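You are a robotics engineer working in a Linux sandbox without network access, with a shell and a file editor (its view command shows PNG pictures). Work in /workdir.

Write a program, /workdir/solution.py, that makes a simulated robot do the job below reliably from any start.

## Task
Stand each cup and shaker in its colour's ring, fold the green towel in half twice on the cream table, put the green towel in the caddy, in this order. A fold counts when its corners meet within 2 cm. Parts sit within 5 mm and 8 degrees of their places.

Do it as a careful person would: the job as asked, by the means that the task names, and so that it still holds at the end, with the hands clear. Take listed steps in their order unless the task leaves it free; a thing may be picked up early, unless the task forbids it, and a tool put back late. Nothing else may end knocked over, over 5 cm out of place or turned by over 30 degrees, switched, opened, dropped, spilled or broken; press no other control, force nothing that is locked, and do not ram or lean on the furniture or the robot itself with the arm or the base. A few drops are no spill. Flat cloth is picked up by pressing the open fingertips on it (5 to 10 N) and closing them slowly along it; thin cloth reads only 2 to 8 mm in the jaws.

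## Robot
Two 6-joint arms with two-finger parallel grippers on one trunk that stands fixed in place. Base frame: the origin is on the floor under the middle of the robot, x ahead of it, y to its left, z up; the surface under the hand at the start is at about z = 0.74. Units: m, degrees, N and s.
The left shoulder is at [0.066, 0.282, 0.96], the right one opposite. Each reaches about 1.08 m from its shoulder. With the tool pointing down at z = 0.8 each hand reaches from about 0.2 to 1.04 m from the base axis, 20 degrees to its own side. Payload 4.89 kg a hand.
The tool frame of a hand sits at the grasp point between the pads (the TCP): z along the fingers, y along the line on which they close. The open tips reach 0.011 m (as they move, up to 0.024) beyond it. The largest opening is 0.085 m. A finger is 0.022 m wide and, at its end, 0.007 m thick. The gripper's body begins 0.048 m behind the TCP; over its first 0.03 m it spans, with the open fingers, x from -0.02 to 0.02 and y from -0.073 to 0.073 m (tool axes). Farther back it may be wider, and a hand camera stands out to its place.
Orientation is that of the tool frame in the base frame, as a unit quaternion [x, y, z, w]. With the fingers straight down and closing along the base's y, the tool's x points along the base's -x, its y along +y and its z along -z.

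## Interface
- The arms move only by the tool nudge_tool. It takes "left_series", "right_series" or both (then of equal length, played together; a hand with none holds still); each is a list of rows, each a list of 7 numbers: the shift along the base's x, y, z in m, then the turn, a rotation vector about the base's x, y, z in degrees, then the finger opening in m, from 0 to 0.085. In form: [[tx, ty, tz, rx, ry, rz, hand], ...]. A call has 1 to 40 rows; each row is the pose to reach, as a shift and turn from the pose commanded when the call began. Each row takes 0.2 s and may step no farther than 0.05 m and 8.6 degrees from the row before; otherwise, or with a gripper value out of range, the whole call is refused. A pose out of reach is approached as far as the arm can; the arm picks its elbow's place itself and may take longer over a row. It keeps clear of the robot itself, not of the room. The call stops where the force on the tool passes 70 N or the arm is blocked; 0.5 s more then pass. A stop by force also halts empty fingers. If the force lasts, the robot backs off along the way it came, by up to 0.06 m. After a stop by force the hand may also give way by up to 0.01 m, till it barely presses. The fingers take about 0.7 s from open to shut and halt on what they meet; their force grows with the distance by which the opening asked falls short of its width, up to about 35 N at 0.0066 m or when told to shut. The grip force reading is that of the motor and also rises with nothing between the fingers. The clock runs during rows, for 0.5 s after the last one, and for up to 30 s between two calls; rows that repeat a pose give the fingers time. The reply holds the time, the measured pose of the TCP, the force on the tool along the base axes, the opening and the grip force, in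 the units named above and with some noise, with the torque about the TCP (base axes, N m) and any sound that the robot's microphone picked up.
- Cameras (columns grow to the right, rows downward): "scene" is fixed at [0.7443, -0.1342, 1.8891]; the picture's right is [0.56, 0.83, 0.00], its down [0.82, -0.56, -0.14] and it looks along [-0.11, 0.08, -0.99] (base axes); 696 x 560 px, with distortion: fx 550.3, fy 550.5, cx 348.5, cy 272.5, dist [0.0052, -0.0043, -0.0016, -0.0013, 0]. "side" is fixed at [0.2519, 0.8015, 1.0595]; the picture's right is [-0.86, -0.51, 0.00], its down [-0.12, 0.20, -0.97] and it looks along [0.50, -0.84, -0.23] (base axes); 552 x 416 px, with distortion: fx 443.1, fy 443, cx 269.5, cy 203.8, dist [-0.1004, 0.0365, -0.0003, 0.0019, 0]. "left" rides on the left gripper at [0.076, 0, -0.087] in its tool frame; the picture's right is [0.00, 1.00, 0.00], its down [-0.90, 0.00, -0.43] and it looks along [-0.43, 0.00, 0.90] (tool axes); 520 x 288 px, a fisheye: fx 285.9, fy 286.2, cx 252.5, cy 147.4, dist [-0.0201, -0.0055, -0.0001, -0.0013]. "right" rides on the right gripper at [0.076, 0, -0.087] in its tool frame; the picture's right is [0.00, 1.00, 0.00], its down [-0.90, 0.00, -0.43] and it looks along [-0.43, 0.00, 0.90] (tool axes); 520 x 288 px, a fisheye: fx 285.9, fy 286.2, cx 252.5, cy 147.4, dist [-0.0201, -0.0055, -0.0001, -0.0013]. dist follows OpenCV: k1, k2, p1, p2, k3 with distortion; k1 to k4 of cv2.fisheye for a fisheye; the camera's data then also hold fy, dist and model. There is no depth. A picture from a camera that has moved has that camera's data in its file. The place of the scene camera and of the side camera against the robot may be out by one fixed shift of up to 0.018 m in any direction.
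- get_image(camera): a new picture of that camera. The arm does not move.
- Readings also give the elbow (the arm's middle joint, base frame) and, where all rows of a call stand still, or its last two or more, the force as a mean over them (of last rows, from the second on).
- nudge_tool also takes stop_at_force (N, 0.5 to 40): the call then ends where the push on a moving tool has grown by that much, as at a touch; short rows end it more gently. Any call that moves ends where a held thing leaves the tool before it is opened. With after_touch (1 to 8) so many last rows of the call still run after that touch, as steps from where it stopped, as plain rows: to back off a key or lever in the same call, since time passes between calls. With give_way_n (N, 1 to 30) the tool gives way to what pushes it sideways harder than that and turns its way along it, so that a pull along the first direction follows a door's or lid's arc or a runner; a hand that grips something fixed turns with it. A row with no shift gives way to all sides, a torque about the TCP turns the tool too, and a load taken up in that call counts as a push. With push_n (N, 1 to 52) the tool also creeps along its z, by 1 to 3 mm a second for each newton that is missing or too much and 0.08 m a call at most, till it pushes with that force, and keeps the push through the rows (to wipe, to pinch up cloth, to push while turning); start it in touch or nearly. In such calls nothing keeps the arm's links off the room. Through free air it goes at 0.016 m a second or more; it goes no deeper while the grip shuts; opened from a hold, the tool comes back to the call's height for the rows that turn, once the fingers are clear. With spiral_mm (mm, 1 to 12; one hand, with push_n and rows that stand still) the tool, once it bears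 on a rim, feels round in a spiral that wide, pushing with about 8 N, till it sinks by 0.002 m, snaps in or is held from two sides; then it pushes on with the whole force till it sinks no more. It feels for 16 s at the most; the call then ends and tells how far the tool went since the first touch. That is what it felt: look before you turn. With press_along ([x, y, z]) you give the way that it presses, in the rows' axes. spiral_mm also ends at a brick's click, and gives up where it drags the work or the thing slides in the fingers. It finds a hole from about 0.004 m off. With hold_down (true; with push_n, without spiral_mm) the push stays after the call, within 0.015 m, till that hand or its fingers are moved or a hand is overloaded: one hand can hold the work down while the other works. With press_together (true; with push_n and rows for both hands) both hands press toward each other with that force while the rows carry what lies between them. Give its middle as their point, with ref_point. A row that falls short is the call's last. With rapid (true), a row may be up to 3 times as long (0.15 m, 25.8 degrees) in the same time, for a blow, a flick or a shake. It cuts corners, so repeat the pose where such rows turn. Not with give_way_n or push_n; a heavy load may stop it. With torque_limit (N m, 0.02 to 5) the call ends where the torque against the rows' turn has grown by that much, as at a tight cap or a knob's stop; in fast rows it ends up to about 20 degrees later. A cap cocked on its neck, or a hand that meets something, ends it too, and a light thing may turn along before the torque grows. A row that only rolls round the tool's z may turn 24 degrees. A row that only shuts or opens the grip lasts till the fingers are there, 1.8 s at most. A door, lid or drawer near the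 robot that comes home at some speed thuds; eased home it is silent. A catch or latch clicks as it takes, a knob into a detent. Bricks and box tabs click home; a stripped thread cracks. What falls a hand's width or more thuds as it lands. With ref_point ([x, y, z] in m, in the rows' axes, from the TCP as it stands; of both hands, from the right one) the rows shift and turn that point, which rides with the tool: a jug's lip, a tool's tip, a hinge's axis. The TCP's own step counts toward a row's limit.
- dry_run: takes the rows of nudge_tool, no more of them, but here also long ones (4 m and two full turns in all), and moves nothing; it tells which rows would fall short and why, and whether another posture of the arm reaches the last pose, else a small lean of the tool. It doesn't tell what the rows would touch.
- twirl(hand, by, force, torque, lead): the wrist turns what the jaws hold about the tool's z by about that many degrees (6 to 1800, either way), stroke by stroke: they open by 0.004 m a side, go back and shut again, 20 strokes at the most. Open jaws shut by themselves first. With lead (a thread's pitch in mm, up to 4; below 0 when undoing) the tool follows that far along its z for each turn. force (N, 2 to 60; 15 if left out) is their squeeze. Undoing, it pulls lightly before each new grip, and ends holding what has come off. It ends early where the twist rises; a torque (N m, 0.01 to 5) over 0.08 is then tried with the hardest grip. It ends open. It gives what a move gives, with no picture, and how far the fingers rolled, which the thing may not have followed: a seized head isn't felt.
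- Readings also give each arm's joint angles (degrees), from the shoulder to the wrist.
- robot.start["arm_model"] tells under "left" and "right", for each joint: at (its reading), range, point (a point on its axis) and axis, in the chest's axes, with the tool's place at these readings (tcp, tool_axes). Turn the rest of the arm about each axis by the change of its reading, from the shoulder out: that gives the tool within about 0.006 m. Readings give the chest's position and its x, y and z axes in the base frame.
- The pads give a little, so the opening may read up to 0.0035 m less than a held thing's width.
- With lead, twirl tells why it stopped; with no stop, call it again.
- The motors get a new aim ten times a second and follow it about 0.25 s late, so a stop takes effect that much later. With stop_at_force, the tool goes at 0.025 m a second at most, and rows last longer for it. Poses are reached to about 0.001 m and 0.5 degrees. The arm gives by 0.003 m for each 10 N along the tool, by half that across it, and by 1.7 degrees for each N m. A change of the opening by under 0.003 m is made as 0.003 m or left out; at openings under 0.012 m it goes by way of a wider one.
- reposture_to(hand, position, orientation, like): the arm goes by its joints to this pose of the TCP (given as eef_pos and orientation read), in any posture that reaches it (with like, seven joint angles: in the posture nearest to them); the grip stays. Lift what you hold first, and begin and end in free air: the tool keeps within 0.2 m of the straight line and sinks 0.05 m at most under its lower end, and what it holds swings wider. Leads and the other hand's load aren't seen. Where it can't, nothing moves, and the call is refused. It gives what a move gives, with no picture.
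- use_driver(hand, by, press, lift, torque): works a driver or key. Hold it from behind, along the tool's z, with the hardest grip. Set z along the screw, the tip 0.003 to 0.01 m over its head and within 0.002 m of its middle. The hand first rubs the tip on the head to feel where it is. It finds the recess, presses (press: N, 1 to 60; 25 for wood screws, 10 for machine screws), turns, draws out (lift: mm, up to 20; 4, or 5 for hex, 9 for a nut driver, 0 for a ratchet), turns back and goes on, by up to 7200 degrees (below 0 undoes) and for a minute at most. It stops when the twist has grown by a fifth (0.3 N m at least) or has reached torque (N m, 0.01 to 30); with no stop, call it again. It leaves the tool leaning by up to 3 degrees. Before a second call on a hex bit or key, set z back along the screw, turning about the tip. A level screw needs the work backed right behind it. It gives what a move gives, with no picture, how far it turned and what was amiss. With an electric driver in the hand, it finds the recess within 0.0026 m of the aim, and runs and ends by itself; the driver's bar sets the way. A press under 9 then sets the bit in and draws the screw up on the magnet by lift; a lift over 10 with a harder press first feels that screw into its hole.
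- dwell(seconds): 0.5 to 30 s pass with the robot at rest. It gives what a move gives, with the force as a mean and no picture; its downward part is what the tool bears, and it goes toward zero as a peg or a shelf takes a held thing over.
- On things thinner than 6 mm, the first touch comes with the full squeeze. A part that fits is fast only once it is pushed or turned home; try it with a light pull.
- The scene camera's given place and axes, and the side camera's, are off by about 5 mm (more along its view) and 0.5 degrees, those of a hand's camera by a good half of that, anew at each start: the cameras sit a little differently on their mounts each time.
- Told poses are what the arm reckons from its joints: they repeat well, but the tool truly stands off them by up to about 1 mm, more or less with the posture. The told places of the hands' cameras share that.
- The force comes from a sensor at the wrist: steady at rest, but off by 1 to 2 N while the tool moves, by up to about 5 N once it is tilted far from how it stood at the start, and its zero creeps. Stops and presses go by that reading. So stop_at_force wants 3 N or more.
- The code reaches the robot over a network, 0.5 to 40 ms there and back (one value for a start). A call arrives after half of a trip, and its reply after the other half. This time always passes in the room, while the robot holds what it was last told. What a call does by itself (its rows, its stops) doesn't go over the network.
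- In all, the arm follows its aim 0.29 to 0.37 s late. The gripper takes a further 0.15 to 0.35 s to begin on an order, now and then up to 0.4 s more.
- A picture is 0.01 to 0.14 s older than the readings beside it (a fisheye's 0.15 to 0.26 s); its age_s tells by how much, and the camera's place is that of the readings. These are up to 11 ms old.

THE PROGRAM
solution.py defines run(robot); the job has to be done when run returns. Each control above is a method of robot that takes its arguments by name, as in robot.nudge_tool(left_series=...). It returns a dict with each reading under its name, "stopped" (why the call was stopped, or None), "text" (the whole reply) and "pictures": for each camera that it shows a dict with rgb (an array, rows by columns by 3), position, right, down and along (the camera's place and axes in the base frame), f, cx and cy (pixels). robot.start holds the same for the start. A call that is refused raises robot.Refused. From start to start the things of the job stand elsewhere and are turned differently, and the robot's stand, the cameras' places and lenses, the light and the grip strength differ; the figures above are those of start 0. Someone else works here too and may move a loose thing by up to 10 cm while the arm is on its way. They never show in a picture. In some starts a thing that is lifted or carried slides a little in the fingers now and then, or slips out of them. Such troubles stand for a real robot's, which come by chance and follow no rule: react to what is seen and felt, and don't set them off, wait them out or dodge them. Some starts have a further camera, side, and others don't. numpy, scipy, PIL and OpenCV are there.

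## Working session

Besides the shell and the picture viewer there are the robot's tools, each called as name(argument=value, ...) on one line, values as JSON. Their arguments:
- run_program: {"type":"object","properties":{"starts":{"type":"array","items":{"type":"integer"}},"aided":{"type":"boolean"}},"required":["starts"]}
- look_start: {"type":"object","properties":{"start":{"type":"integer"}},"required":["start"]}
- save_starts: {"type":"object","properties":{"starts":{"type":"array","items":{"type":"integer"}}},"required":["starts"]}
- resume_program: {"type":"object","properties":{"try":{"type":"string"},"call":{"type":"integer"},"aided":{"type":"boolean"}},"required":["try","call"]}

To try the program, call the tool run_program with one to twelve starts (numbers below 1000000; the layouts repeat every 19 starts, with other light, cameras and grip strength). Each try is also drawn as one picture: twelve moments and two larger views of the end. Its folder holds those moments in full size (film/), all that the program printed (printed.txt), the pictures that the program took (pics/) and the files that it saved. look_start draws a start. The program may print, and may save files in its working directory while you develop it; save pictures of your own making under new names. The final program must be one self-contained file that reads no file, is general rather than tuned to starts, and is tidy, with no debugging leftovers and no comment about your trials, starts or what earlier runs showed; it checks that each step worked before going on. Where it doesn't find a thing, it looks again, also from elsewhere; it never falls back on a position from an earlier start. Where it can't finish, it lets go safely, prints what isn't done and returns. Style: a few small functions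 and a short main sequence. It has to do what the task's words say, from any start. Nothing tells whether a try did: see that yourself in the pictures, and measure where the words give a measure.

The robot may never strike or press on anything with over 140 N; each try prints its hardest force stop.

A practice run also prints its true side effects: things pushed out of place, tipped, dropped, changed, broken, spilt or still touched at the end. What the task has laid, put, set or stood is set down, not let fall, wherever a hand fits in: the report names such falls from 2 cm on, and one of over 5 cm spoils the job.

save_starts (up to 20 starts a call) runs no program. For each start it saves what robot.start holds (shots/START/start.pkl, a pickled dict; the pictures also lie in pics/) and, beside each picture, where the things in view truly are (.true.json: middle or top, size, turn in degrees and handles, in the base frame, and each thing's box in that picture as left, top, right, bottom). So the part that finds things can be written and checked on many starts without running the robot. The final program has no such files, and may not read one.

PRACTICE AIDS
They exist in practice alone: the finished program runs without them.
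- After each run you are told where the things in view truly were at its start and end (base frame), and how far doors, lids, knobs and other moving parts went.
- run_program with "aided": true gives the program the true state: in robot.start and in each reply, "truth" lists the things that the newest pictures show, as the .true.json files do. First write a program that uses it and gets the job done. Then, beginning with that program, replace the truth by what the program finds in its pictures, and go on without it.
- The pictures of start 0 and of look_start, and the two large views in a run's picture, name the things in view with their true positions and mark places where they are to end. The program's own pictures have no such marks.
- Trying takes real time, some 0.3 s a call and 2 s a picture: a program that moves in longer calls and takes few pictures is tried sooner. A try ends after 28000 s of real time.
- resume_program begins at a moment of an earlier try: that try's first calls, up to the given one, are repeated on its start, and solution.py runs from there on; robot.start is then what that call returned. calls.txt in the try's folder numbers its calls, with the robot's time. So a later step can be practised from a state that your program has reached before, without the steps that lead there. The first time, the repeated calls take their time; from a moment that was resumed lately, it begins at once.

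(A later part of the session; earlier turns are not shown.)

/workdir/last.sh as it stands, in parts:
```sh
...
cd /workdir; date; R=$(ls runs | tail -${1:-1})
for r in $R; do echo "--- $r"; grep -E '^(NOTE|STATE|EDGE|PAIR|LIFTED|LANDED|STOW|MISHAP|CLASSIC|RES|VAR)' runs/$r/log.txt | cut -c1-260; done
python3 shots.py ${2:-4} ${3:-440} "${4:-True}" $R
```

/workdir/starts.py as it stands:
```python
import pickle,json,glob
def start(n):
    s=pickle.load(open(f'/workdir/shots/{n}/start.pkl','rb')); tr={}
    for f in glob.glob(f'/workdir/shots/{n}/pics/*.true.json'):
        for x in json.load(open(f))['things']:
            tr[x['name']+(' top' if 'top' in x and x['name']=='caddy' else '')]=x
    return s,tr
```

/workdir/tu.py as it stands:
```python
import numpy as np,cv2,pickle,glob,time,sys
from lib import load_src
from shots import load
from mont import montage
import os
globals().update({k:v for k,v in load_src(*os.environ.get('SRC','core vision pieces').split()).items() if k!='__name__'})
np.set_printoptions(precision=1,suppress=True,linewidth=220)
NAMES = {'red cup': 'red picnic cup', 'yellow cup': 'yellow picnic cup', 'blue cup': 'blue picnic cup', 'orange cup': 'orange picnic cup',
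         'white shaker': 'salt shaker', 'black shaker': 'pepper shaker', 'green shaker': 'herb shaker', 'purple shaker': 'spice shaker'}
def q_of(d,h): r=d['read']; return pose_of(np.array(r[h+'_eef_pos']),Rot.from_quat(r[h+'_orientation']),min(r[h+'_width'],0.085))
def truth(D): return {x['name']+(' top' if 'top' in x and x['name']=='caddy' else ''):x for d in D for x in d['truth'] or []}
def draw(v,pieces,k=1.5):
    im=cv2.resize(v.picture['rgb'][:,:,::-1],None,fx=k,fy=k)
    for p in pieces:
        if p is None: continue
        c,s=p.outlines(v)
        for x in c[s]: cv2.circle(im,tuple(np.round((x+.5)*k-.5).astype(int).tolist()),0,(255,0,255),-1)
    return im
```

```bash
cd /workdir && grep -E '^(VAR|RES|STATE|NOTE (hang|laid)|STOW|MISHAP)' runs/027_start*/log.txt | sed 's#runs/027_start##; s#/log.txt##' | cut -c1-260
```

```text
0:VAR [30, 30] [0.048, 0.046] {0: False, 1: False}
0:STATE 0 True area 0.89 [2, 1, 2, 4] [-49, -3, -53, -1] true [-100.0, 3.0, -99.0, 0.0] z [0, 2, 2, 0]
0:RES tent 0 True w [2, 3] drawn [[49, 48], [48, 51]] true was [[-230, 143], [-236, 136]] now [[-187, 89], [-186, 88]] drawn [[43, 54], [50, 48]]
0:NOTE hang [[-14, -165, -243], [9, -169, -247], [3, 167, -247], [-6, 168, -244]]
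0:NOTE laid [[-232, -165], [-230, -168], [-227, 168], [-230, 170]] [17.0, -19.0] [21.0, -21.0]
0:STATE 1 False area 1.03 [3, 13, 3, 5] [6, 8, 6, 2] true [3, 4, 336, 337, 334, 339] z [1, 0, 0, 2]
0:RES tent 1 True w [3, 4] drawn [[38, 41], [37, 36]] true was [[-164, -167, 170, 172]] now [[-128, -131, 129, 131]] drawn [[36, 36, 40, 41]]
0:NOTE hang [[-32, 113, -170], [-8, 115, -177], [3, 115, -177], [10, 117, -172]]
0:NOTE laid [[-163, 115], [-165, 116], [-160, 115], [-145, 119]] [30.0, 0.0] [30.0, 0.0]
0:STATE 2 True area 1.03 [8, 2, 2, 3] [2, 3, 2, 4] true [3, 16, 19, 5, 5, 20] z [4, 2, 0, 0]
0:STOW [5, 17, 20, 4, 7, 21] [[-1, -6, 3], [-5, -4, 0], [-3, -1, -2], [10, 9, -2]]
1:VAR [30, 52] [0.048, 0.046] {0: False, 1: True}
1:STATE 0 True area 0.89 [5, 1, 3, 4] [-56, 3, -52, 3] true [-98.0, 4.0, -97.0, -1.0] z [2, 2, 2, 0]
1:RES tent 0 True w [2, 2] drawn [[50, 45], [50, 48]] true was [[-237, 138], [-239, 135]] now [[-190, 92], [-187, 88]] drawn [[47, 46], [52, 47]]
1:NOTE hang [[-24, -164, -241], [21, -165, -245], [6, 168, -242], [-10, 168, -246]]
1:NOTE laid [[-230, -164], [-227, -169], [-227, 167], [-232, 170]] [17.0, -19.0] [21.0, -21.0]
1:STATE 1 True area 1.02 [3, 7, 3, 4] [4, 0, 4, 6] true [8, 5, 334, 337, 331, 339] z [5, 0, 0, 1]
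1:RES tent 1 True w [2, 4] drawn [[29, 29], [31, 32]] true was [[-164, -170, 167, 170]] now [[-130, -141, 142, 133]] drawn [[34, 28, 25, 37]]
1:STATE 1 False area 0.79 [5, 5, 6, 4] [-3, -50, 5, -49] true [118, 122, 333, 335, 356, 353] z [2, 0, 0, 2]
1:MISHAP the towel's corners do not meet
11:VAR [30, 52] [0.048, 0.051] {0: False, 1: False}
11:STATE 0 True area 0.89 [1, 4, 5, 1] [-45, 1, -59, 3] true [-103.0, 3.0, -95.0, 2.0] z [0, 3, 2, 0]
11:RES tent 0 False w [2, 3] drawn [[51, 52], [58, 41]] true was [[-235, 142], [-238, 131]] now [[-187, 90], [-184, 89]] drawn [[48, 52], [54, 42]]
11:STATE 0 False area 0.69 [2, 4, 3, 5] [-140, -13, -132, -9] true [-201.0, 2.0, -196.0, 0.0] z [0, 3, 2, 0]
11:STATE 0 True area 0.89 [1, 4, 2, 1] [-54, 8, -65, 1] true [-99.0, 4.0, -99.0, 1.0] z [1, 2, 0, 2]
11:RES tent 0 True w [3, 2] drawn [[46, 50], [49, 51]] true was [[-233, 140], [-239, 134]] now [[-190, 87], [-189, 80]] drawn [[43, 53], [50, 54]]
11:NOTE hang [[17, -172, -239], [-11, -167, -245], [-6, 170, -244], [14, 161, -245]]
11:NOTE laid [[-219, -174], [-228, -170], [-233, 168], [-228, 162]] [21.0, -21.0] [21.0, -21.0]
11:STATE 1 False area 0.98 [8, 10, 0, 1] [13, -11, 6, -8] true [11, 8, 337, 338, 343, 332] z [0, 6, 1, 0]
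11:RES tent 1 False w [2, 2] drawn [[20, 34], [47, 30]] true was [[-174, -169, 169, 163]] now [[-154, -139, 132, 137]] drawn [[20, 30, 37, 27]]
11:STATE 1 False area 0.21 [16, 0, 19, 4] [-148, -165, -145, -123] true [12, 10, 332, 330, 333, 330] z [0, 5, 1, 0]
11:MISHAP the arms were stopped on their way
13:VAR [30, 30] [0.048, 0.046] {0: False, 1: False}
13:MISHAP the towel lies in a heap
15:VAR [30, 52] [0.048, 0.046] {0: False, 1: False}
15:STATE 0 True area 0.88 [3, 1, 0, 4] [-56, 1, -64, 0] true [-105.0, -7.0, -100.0, 2.0] z [3, 18, 5, 2]
15:RES tent 0 True w [3, 2] drawn [[44, 45], [47, 49]] true was [[-235, 132], [-235, 137]] now [[-181, 87], [-187, 89]] drawn [[54, 45], [48, 48]]
15:NOTE hang [[17, 166, -246], [-15, 163, -241], [-12, -167, -241], [16, -167, -246]]
15:NOTE laid [[-215, 173], [-215, 166], [-229, -160], [-227, -163]] [4.0, -4.0] [21.0, -21.0]
15:STATE 1 True area 0.98 [11, 8, 0, 1] [8, -10, 4, -8] true [20, 11, 337, 327, 333, 331] z [0, 19, 10, 0]
15:RES tent 1 True w [4, 4] drawn [[41, 37], [33, 35]] true was [[169, 162, -165, -168]] now [[132, 125, -127, -130]] drawn [[36, 38, 38, 38]]
15:NOTE hang [[-6, 100, -178], [18, 101, -168], [-23, 100, -170], [-8, 100, -178]]
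15:NOTE laid [[-170, 102], [-151, 110], [-165, 107], [-171, 103]] [52.0, 0.0] [52.0, -0.0]
15:STATE 2 False area 1.04 [8, 12, 10, 6] [5, 7, 6, 4] true [21, 11, 3, 17, 11, 22] z [0, 0, 9, 2]
15:STOW [24, 13, 3, 21, 14, 25] [[-7, -3, -3], [13, 10, -4], [2, -3, 8], [-7, -5, -1]]
17:VAR [30, 30] [0.048, 0.051] {0: False, 1: False}
17:STATE 0 True area 0.90 [6, 1, 3, 1] [-49, 5, -53, 5] true [-99.0, 2.0, -97.0, 0.0] z [0, 2, 2, 0]
17:RES tent 0 True w [2, 3] drawn [[51, 48], [49, 51]] true was [[-238, 137], [-236, 138]] now [[-189, 88], [-189, 88]] drawn [[49, 49], [47, 50]]
17:NOTE hang [[-15, -166, -244], [19, -167, -245], [12, 166, -245], [-7, 166, -245]]
17:NOTE laid [[-232, -163], [-228, -167], [-224, 170], [-227, 171]] [14.0, -8.0] [21.0, -21.0]
17:STATE 1 True area 1.02 [3, 6, 3, 1] [6, -1, 6, 2] true [6, 3, 335, 337, 333, 338] z [3, 0, 0, 1]
17:RES tent 1 True w [6, 5] drawn [[40, 38], [35, 37]] true was [[-165, -169, 168, 169]] now [[-125, -130, 131, 130]] drawn [[40, 39, 37, 39]]
17:NOTE hang [[-21, 114, -173], [-9, 115, -182], [-8, 114, -183], [9, 115, -177]]
17:NOTE laid [[-160, 118], [-166, 119], [-165, 116], [-148, 119]] [30.0, 0.0] [30.0, -0.0]
17:STATE 2 True area 1.04 [2, 7, 6, 6] [-1, 8, 3, 5] true [7, 18, 13, 4, 9, 18] z [6, 2, 0, 0]
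17:STOW [10, 18, 12, 2, 12, 16] [[3, -2, 4], [-6, -2, 0], [-7, -3, -2], [8, 6, -3]]
18:VAR [30, 52] [0.048, 0.051] {0: False, 1: True}
18:STATE 0 True area 0.87 [2, 7, 9, 1] [-62, 4, -57, -2] true [-100.0, -9.0, -100.0, 2.0] z [2, 0, 12, 2]
18:RES tent 0 True w [2, 3] drawn [[54, 45], [46, 51]] true was [[-242, 130], [-232, 140]] now [[-187, 86], [-188, 87]] drawn [[55, 44], [44, 53]]
18:NOTE hang [[14, 171, -245], [-3, 159, -244], [-12, -170, -245], [24, -161, -242]]
18:NOTE laid [[-220, 176], [-226, 164], [-231, -163], [-212, -146]] [13.0, -8.0] [21.0, -21.0]
18:STATE 1 False area 0.97 [7, 5, 1, 1] [11, -12, 2, -12] true [14, 31, 322, 328, 340, 310] z [0, 3, 16, 0]
18:RES tent 1 True w [5, 5] drawn [[39, 46], [35, 36]] true was [[172, 160, -168, -150]] now [[124, 107, -127, -112]] drawn [[48, 53, 41, 37]]
18:STATE 1 False area 0.91 [13, 13, 3, 0] [10, -23, 2, -23] true [15, 27, 316, 297, 311, 303] z [0, 2, 1, 0]
18:RES tent 1 True w [2, 3] drawn [[43, 41], [39, 34]] true was [[160, 148, -146, -155]] now [[128, 111, -106, -113]] drawn [[32, 37, 39, 42]]
18:NOTE hang [[9, 109, -175], [14, 87, -164], [-34, 66, -162], [4, 92, -168]]
18:NOTE laid [[-161, 111], [-128, 93], [-163, 57], [-167, 107]] [52.0, 0.0] [52.0, 0.0]
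18:STATE 2 False area 0.93 [7, 15, 10, 7] [-12, 9, -30, 5] true [38, 50, 7, 51, 54, 41] z [2, 0, 5, 0]
18:MISHAP the towel's corners do not meet
3:VAR [30, 30] [0.048, 0.051] {0: False, 1: False}
3:STATE 0 True area 0.88 [1, 3, 4, 2] [-58, 0, -58, 4] true [-100.0, 1.0, -99.0, 0.0] z [2, 0, 1, 3]
3:RES tent 0 True w [3, 2] drawn [[51, 48], [51, 47]] true was [[-236, 136], [-236, 137]] now [[-188, 87], [-187, 89]] drawn [[48, 49], [49, 48]]
3:NOTE hang [[9, 165, -248], [-13, 166, -245], [-15, -167, -242], [17, -168, -246]]
3:NOTE laid [[-223, 167], [-221, 165], [-232, -164], [-227, -167]] [7.0, -7.0] [21.0, -21.0]
3:STATE 1 False area 0.97 [16, 7, 1, 1] [3, -9, 5, -7] true [24, 7, 334, 330, 331, 333] z [0, 24, 5, 1]
3:RES tent 1 True w [6, 5] drawn [[36, 34], [37, 38]] true was [[166, 164, -165, -168]] now [[129, 132, -129, -133]] drawn [[37, 32, 36, 35]]
3:NOTE hang [[1, 109, -182], [7, 111, -175], [-28, 111, -171], [-8, 110, -182]]
3:NOTE laid [[-166, 109], [-147, 113], [-159, 115], [-168, 112]] [30.0, 0.0] [30.0, -0.0]
3:STATE 2 False area 1.02 [7, 16, 1, 4] [9, 6, -13, 11] true [19, 11, 4, 15, 12, 21] z [0, 0, 8, 3]
3:STOW [20, 18, 3, 10, 17, 22] [[-8, -3, -1], [9, 7, -3], [7, 1, 5], [-9, -5, 1]]
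4:VAR [30, 52] [0.048, 0.051] {0: False, 1: False}
4:STATE 0 True area 0.87 [7, 1, 1, 1] [-58, -1, -58, -1] true [-99.0, -1.0, -99.0, 3.0] z [5, 0, 6, 2]
4:RES tent 0 True w [2, 2] drawn [[50, 51], [47, 49]] true was [[-233, 140], [-236, 137]] now [[-187, 87], [-186, 89]] drawn [[46, 53], [50, 48]]
4:NOTE hang [[89, 129, -221], [84, 131, -221], [-16, -162, -237], [17, -165, -245]]
4:NOTE laid [[-220, 176], [-223, 174], [-229, -157], [-229, -161]] [7.0, -7.0] [21.0, -21.0]
4:STATE 1 True area 0.99 [4, 6, 1, 3] [3, -8, 9, -2] true [8, 13, 337, 330, 333, 335] z [0, 6, 12, 0]
4:RES tent 1 True w [6, 4] drawn [[39, 40], [41, 40]] true was [[171, 168, -162, -167]] now [[131, 128, -127, -130]] drawn [[40, 40, 35, 36]]
4:NOTE hang [[4, 102, -182], [7, 109, -173], [-36, 101, -169], [-10, 105, -182]]
4:NOTE laid [[-174, 105], [-155, 112], [-166, 110], [-175, 106]] [52.0, 0.0] [52.0, 0.0]
4:STATE 2 False area 1.04 [9, 11, 13, 6] [3, 5, 7, 9] true [20, 15, 3, 18, 17, 21] z [0, 0, 14, 2]
4:STOW [24, 21, 2, 18, 22, 25] [[-9, -5, -4], [10, 11, -4], [7, -1, 10], [-9, -6, -2]]
5:VAR [30, 30] [0.048, 0.046] {0: True, 1: False}
5:STATE 0 True area 0.90 [12, 7, 4, 3] [-46, 1, -54, 3] true [-96.0, -1.0, -106.0, -5.0] z [3, 2, 7, 0]
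5:RES tent 0 True w [2, 3] drawn [[44, 52], [48, 45]] true was [[-229, 137], [-243, 133]] now [[-188, 89], [-188, 90]] drawn [[41, 48], [55, 43]]
5:STATE 0 False area 0.69 [6, 4, 4, 6] [-139, -12, -133, -5] true [-196.0, 1.0, -195.0, -6.0] z [3, 2, 4, 0]
5:STATE 0 False area 0.85 [1, 6, 3, 28] [-71, 7, -67, -1] true [-135.0, 3.0, -106.0, -7.0] z [9, 1, 0, 2]
5:STATE 0 True area 0.90 [6, 5, 2, 3] [-53, 3, -49, 6] true [-98.0, 1.0, -101.0, -4.0] z [3, 3, 8, 0]
5:RES tent 0 True w [2, 3] drawn [[44, 46], [51, 50]] true was [[-235, 136], [-239, 135]] now [[-190, 86], [-187, 89]] drawn [[45, 50], [52, 46]]
5:NOTE hang [[-6, -168, -243], [15, -168, -245], [13, 167, -245], [-4, 162, -245]]
5:NOTE laid [[-232, -166], [-230, -166], [-227, 169], [-230, 164]] [12.0, -18.0] [21.0, -21.0]
5:STATE 1 True area 1.03 [4, 8, 3, 4] [2, 5, 6, 6] true [5, 5, 330, 336, 335, 331] z [5, 0, 0, 1]
5:RES tent 1 True w [5, 5] drawn [[36, 37], [37, 35]] true was [[-167, -168, 168, 163]] now [[-128, -129, 131, 124]] drawn [[39, 39, 37, 40]]
5:NOTE hang [[-25, 114, -173], [-15, 116, -176], [-14, 115, -178], [-7, 112, -170]]
5:NOTE laid [[-164, 116], [-164, 118], [-163, 117], [-143, 121]] [30.0, -0.0] [30.0, 0.0]
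5:STATE 2 True area 1.03 [7, 2, 6, 5] [3, 3, 1, 6] true [5, 21, 22, 2, 7, 21] z [9, 4, 2, 3]
5:STOW [9, 22, 17, 1, 10, 22] [[0, -4, 4], [-7, -3, -2], [-7, -2, -3], [13, 8, 0]]
6:VAR [30, 52] [0.048, 0.046] {0: False, 1: False}
6:STATE 0 True area 0.90 [9, 0, 8, 1] [-57, 1, -47, 5] true [-99.0, 1.0, -103.0, -1.0] z [0, 3, 7, 0]
6:RES tent 0 True w [2, 2] drawn [[51, 42], [47, 51]] true was [[-242, 127], [-230, 142]] now [[-190, 88], [-188, 88]] drawn [[52, 39], [43, 55]]
6:NOTE hang [[-16, -168, -243], [11, -168, -247], [15, 167, -244], [2, 163, -247]]
6:NOTE laid [[-231, -162], [-223, -163], [-207, 176], [-220, 172]] [6.0, 5.0] [21.0, -21.0]
6:STATE 1 True area 1.01 [4, 8, 1, 1] [8, 0, 3, -4] true [8, 13, 334, 338, 338, 334] z [2, 0, 0, 0]
6:RES tent 1 True w [3, 4] drawn [[38, 33], [31, 35]] true was [[-167, -167, 171, 167]] now [[-129, -134, 139, 130]] drawn [[38, 33, 32, 37]]
6:NOTE hang [[-15, 111, -172], [-38, -23, -204], [11, 65, -205], [-1, 108, -172]]
6:NOTE laid [[-166, 111], [-234, 0], [-203, 42], [-154, 115]] [52.0, 0.0] [52.0, 0.0]
6:STATE 2 False area 1.13 [57, 9, 5, 5] [13, 5, -6, 53] true [131, 88, 13, 52, 79, 140] z [3, 1, 0, 0]
6:MISHAP the towel's corners do not meet
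9:VAR [30, 30] [0.048, 0.051] {0: False, 1: True}
9:STATE 0 True area 0.90 [3, 2, 7, 2] [-52, 4, -52, 3] true [-99.0, 2.0, -97.0, -5.0] z [0, 2, 2, 2]
9:RES tent 0 True w [3, 3] drawn [[47, 48], [50, 47]] true was [[-237, 138], [-237, 136]] now [[-190, 89], [-187, 89]] drawn [[47, 49], [50, 47]]
9:NOTE hang [[-14, -161, -243], [14, -170, -245], [8, 165, -245], [-9, 168, -247]]
9:NOTE laid [[-232, -162], [-229, -169], [-231, 166], [-233, 169]] [21.0, -21.0] [21.0, -21.0]
9:STATE 1 True area 1.02 [2, 5, 3, 1] [6, -2, 6, 4] true [9, 5, 331, 335, 327, 339] z [3, 0, 0, 2]
9:RES tent 1 True w [2, 3] drawn [[35, 37], [35, 35]] true was [[-160, -168, 168, 171]] now [[-125, -134, 132, 133]] drawn [[35, 34, 36, 38]]
9:STATE 1 False area 0.38 [38, 4, 19, 1] [5, -80, -79, -90] true [283, 250, 315, 334, 437, 351] z [247, 0, 0, 234]
9:MISHAP the towel's corners do not meet
```

```bash
cd /workdir && cat tw.py shots.py src/dev.py src/res.py src/tr.py src/px.py build.sh
```

```text
import os; os.environ.setdefault('SRC','core vision pieces move room cloth')
from tu import *
from starts import start
def looks(run):
    """yield (n, tag, views, truth, table) for each look of the hand cameras"""
    import re
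    D=load(run); n=int(run.split('start')[1]); 
    if os.path.exists(run+'/room.pkl'): T,W,M=pickle.load(open(run+'/room.pkl','rb'))
    else:
        s,t=start(n); P=s['pictures']; T=find_table(P['scene']); W=table_colours(P,T)
        M={h:find_mount([P[h]],[pose_of(np.array(s[h+'_eef_pos']),Rot.from_quat(s[h+'_orientation']),0.085)]) for h in HANDS}
        pickle.dump((T,W,M),open(run+'/room.pkl','wb'))
    groups=[]
    for d in D:
        if groups and groups[-1][-1]['n']==d['n']-1: groups[-1].append(d)
        else: groups.append([d])
    for g in groups:
        def views(g=g): return [View(mounted(d['pic'],q_of(d,d['cam']),M[d['cam']]) if d['cam'] in HANDS else d['pic'],W[d['cam']],[q_of(d,h) for h in HANDS]) for d in g]
        yield g[-1]['n'],g[0]['tag'],[d['cam'] for d in g],views,truth(g),T
def ortho(V,c,half=(0.25,0.3),cell=0.001):
    G=Grid(c,half,cell); best=np.full(G.xy.shape[:2],9.); im=np.zeros(G.xy.shape[:2]+(3,),np.uint8)
    for v in V:
        d=norm(G.xy-v.picture['position'][:2])+5*(G.view(v.picture,v.clear,0.742)<0.99)
        im[d<best]=G.view(v.picture,v.picture['rgb'],0.742)[d<best][:,::-1]; best=np.minimum(d,best)
    return G,im
def px(G,xy): return tuple(np.round((np.asarray(xy)[:2]-G.origin)/G.cell)[::-1].astype(int).tolist())
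def show(im,text):
    im=im[::-1,::-1].copy(); cv2.putText(im,text,(4,20),0,0.65,(255,0,0),2); return im
if __name__=='__main__':
    ims=[]
    for r in sys.argv[4:]:
      for run in sorted(glob.glob('runs/'+r)):
        for n,tag,cams,views,tr,T in looks(run):
            if eval(sys.argv[3],dict(n=n,tag=tag,cams=cams,s=int(run.split('start')[1]))):
                t=tr.get('green towel'); V=views()
                try: c=Outline(V,T).centre
                except Mishap: continue
                G,im=ortho(V,c,float(os.environ.get('HALF',0.27)))
                for k,p in enumerate(t['own_corners'] if t else []): cv2.circle(im,px(G,p),4,[(0,0,255),(0,255,255),(255,0,0),(255,0,255)][k],2)
                ims.append(show(im,f"{run.split('start')[1]}#{n} {tag.split('/')[-2] if '/' in tag else tag}"))
    montage('v/o.png',ims,int(sys.argv[1]),int(sys.argv[2])); print(len(ims))
import pickle,sys,cv2,glob,numpy as np
from mont import montage
def load(run):
    out=[]
    try:
        with open(run+'/shots.pkl','rb') as f:
            while True:
                d=pickle.load(f); d['pic']['rgb']=cv2.imdecode(d['pic']['rgb'],1)[:,:,::-1].copy(); out.append(d)
    except (EOFError,FileNotFoundError): pass
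    return out
def bgr(d,extra=''):
    im=d['pic']['rgb'][:,:,::-1].copy()
    cv2.putText(im,f"{extra}#{d['n']} {d['tag']}",(4,22),0,0.7,(0,255,255),2); return im
if __name__=='__main__':
    cols,w=int(sys.argv[1]),int(sys.argv[2]); cond=sys.argv[3]
    ims=[]
    for r in sys.argv[4:]:
        for run in sorted(glob.glob('runs/'+r)):
            for d in load(run):
                if eval(cond,dict(n=d['n'],cam=d['cam'],tag=d['tag'])): ims.append(bgr(d,run.split('start')[1]))
    montage('v/o.png',ims,cols,w); print(len(ims))

# ---- development only
import time, pickle, builtins
_LOG = open('log.txt', 'a')
_T0 = time.time()
def log(*a):
    _LOG.write(' '.join(str(np.round(x, 4).tolist()) if isinstance(x, (np.ndarray, float)) else str(x) for x in a) + '\n'); _LOG.flush()
class Spy:
    def __init__(s, robot):
        s.r = robot; s.start = robot.start; s.Refused = robot.Refused; s.n = 0; s.truth = {}; s.last = robot.start
        s.note(robot.start)
    def note(s, o):
        for x in o.get('truth', []) or []:
            s.truth[x['name'] + (' top' if 'top' in x and x['name'] == 'caddy' else '')] = x
    def __getattr__(s, name):
        f = getattr(s.r, name)
        def call(**kw):
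            t = time.time(); s.n += 1
            o = f(**kw); s.note(o)
            if name == 'get_image':
                p = dict(o['pictures'][kw['camera']]); p['rgb'] = cv2.imencode('.png', p['rgb'][:, :, ::-1])[1]
                with open('shots.pkl', 'ab') as fh:
                    pickle.dump(dict(n=s.n, cam=kw['camera'], pic=p, truth=o.get('truth'), read={k: v for k, v in s.last.items() if k not in ('pictures', 'text', 'truth')}, tag=TAG[0]), fh)
                tw = [x for x in o.get('truth') or [] if 'own_corners' in x]
                log('#%d' % s.n, 'pic', kw['camera'], TAG[0], *([tw[0]['own_corners'], tw[0]['lies_open']] if tw and ('towel' in TAG[0] or TAG[0].startswith('T')) else []))
            elif 't' in o:
                s.last = o
                hs = [h for h in HANDS if h + '_series' in kw] or HANDS
                log('#%d' % s.n, name[:5], 't=%.1f real=%.0f' % (o['t'], time.time() - _T0), {k: v for k, v in kw.items() if 'series' not in k} or '', (o['stopped'] or '')[:90],
                    *['| %s %s F%s w%.4f' % (h[0], o[h + '_eef_pos'], o[h + '_force'], o[h + '_width']) for h in hs], *[l for l in o['text'].split('\n') if 'sound' in l or 'heard' in l])
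            return o
        return call
TAG = ['']
def tag(t):
    TAG[0] = t; log('==', t)

import os, functools, traceback
START = int(os.getcwd().split('start')[-1].split('_')[0]) if 'start' in os.getcwd() else 0
def _short(x):
    if isinstance(x, (np.ndarray, float)): return str(np.round(x, 3).tolist())
    if isinstance(x, dict): return '{' + ', '.join(f'{k}: {_short(v)}' for k, v in x.items()) + '}'
    if isinstance(x, (list, tuple)): return '(' + ', '.join(map(_short, x)) + ')'
    if type(x).__name__ == 'Piece': return f'{x.name} {_short(x.centre)} {_short(x.axis)}'
    return str(x) if isinstance(x, (str, int, bool, type(None))) else ''
def trace(*names):
    for name in names:
        def wrap_(f, name=name):
            def g(*a, **k):
                old = TAG[0]; TAG[0] = old + '/' + name; log('==', TAG[0], *map(_short, a), _short(k) if k else '')
                try:
                    r = f(*a, **k)
                    if r is not None and _short(r): log('=>', name, _short(r))
                    return r
                except Exception as e:
                    log('!!', name, type(e).__name__, e); raise
                finally: TAG[0] = old
            return g
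        globals()[name] = wrap_(globals()[name])
def NOTE(*a): log('NOTE', *a)

# ---- resumed experiments
def tc3(room): return np.array(room.robot.truth['green towel']['own_corners'])
def tc(room): return tc3(room)[:, :2]
def errs(c): return np.round(1e3 * (norm(c - np.roll(c, -1, 0)) - (LONG, SHORT, LONG, SHORT))).tolist(), np.round(1e3 * (norm(c[:2] - c[2:]) - DIAGONAL)).tolist()
def resumed(robot, run):
    room = Room.__new__(Room); Rig.__init__(room, Spy(robot))
    room.table, room.white, room.mount = pickle.load(open(f'/workdir/runs/{run}/room.pkl', 'rb'))
    pickle.dump((room.table, room.white, room.mount), open('room.pkl', 'wb'))
    room.grid = Grid(room.table, TABLE_HALF + 0.02, 0.005); room.board = room.towel = np.zeros(room.grid.xy.shape[:2], bool)
    room.pinches, room.loose, room.placed, room.caddy = {}, {}, set(), Caddy(room.table + (0.065, -0.39), 0.0)
    return room
def peek(room, t, *cams):
    tag('T ' + t); room.pictures(*(cams or ('scene',))); c = tc3(room); log('PEEK', t, *errs(c[:, :2])); return c[:, :2]
def touch(room, spots, n=4.0, floor=0.002):
    room.move({h: [opened(over(room.at[h]), p.opening), p.pose(0.03)] for h, p in spots.items()})
    room.move({h: [p.pose(floor)] for h, p in spots.items()}, step=0.012)
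    slide(room, {h: np.zeros(2) for h in spots}, n, 3)
def slide(room, by, n=4.0, hold=0):
    room.move({h: [shifted(room.at[h], d)] for h, d in by.items()}, step=0.005, push_n=n, hold=hold)
    for h in by: room.at[h] = room.measured(h)
def up(room, hands=HANDS, by=0.08): room.move({h: [raised(room.at[h], by)] for h in hands})
def pairs(c): return np.round(1e3 * np.array([c[0] - c[1], c[3] - c[2]]).ravel())
trace('pinch', 'find_towel', 'pinch_a_tip', 'take_tail', 'take_diagonal', 'take_short_edge', 'lay_flat', 'turn_over', 'lay_doubled', 'stow')
_outline_in = outline_in
def outline_in(room, views):
    t = room.robot.truth.get('herb shaker')
    if t and not room.placed:
        c = np.array(t['centre']); P = [Piece('green', 'cup', c + d, UP) for d in (0.004 * UP, -0.004 * UP)] if c[2] > 0.775 else [Piece('green', 'cup', c, a) for a in np.eye(3)[:2]]
        views = [v.without([p.cloud() * (1, 1, 1) for p in P]) for v in views]
    return _outline_in(room, views)
def mm(x): return np.round(1e3 * np.asarray(x)).astype(int).tolist()
def variant():
    for k in range(1000):
        try: os.close(os.open(f'/workdir/claim/{k}', os.O_CREAT | os.O_EXCL)); return k
        except FileExistsError: pass
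LAST = {}
def BEFORE_RELEASE(room, way):
    t = TAG[0]; tag('T held'); room.pictures(*HANDS); TAG[0] = t; LAST.update(tcp={h: room.at[h].copy() for h in HANDS}, held=tc3(room), way=way)
def report(room):
    c = tc3(room); out = []
    for h in HANDS:
        q = LAST['tcp'][h]; f = lambda p: mm(np.append(turned(p[:2] - q[:2], -LAST['way']) * (1, -SIDE[h]), p[2] - 0.741))
        out += [h] + [(int(k), f(LAST['held'][k]), f(c[k])) for k in range(4) if norm(LAST['held'][k, :2] - q[:2]) < 0.09]
    log('LANDED', *out)
def apart(c): return mm([norm(c[i] - c[j]) for i, j in ((0, 1), (2, 3), (0, 3), (1, 2), (0, 2), (1, 3))])
def state(room, spot, folds):
    tag('T look'); o = look_at_towel(room, spot); c = tc3(room)
    log('STATE', folds, 'area %.2f' % (o.area / np.prod(SIZES[folds])), *map(mm, o.flaws(*SIZES[folds])), 'true', apart(c) if folds else errs(c[:, :2])[0], 'z', mm(c[:, 2] - 0.741)); TAG[0] = 'T'
    return o
#!/bin/bash
cd /workdir; F=""; for f in "$@"; do F="$F src/$f.py"; done; cat $F > solution.py; python3 -c "import ast;ast.parse(open('solution.py').read())" && date
```

```bash
cd /workdir && HALF=0.24 python3 tw.py 4 1920 "'checked' in tag and 'lay_doubled' in tag" '027_start0' '027_start17' '027_start3' '027_start4' '027_start15' '027_start18'
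```

```text
12
```

View /workdir/v/o.png

```text
read_image /workdir/v/o.png failed: ret.returncode=1, ret.stderr=b'convert: the picture is 7680x5760 pixels; each side may be at most 4096\n'
```

```bash
cd /workdir && HALF=0.24 python3 tw.py 4 480 "'checked' in tag and 'lay_doubled' in tag" '027_start0' '027_start17' '027_start3' '027_start4' '027_start15' '027_start18'
```

```text
12
```

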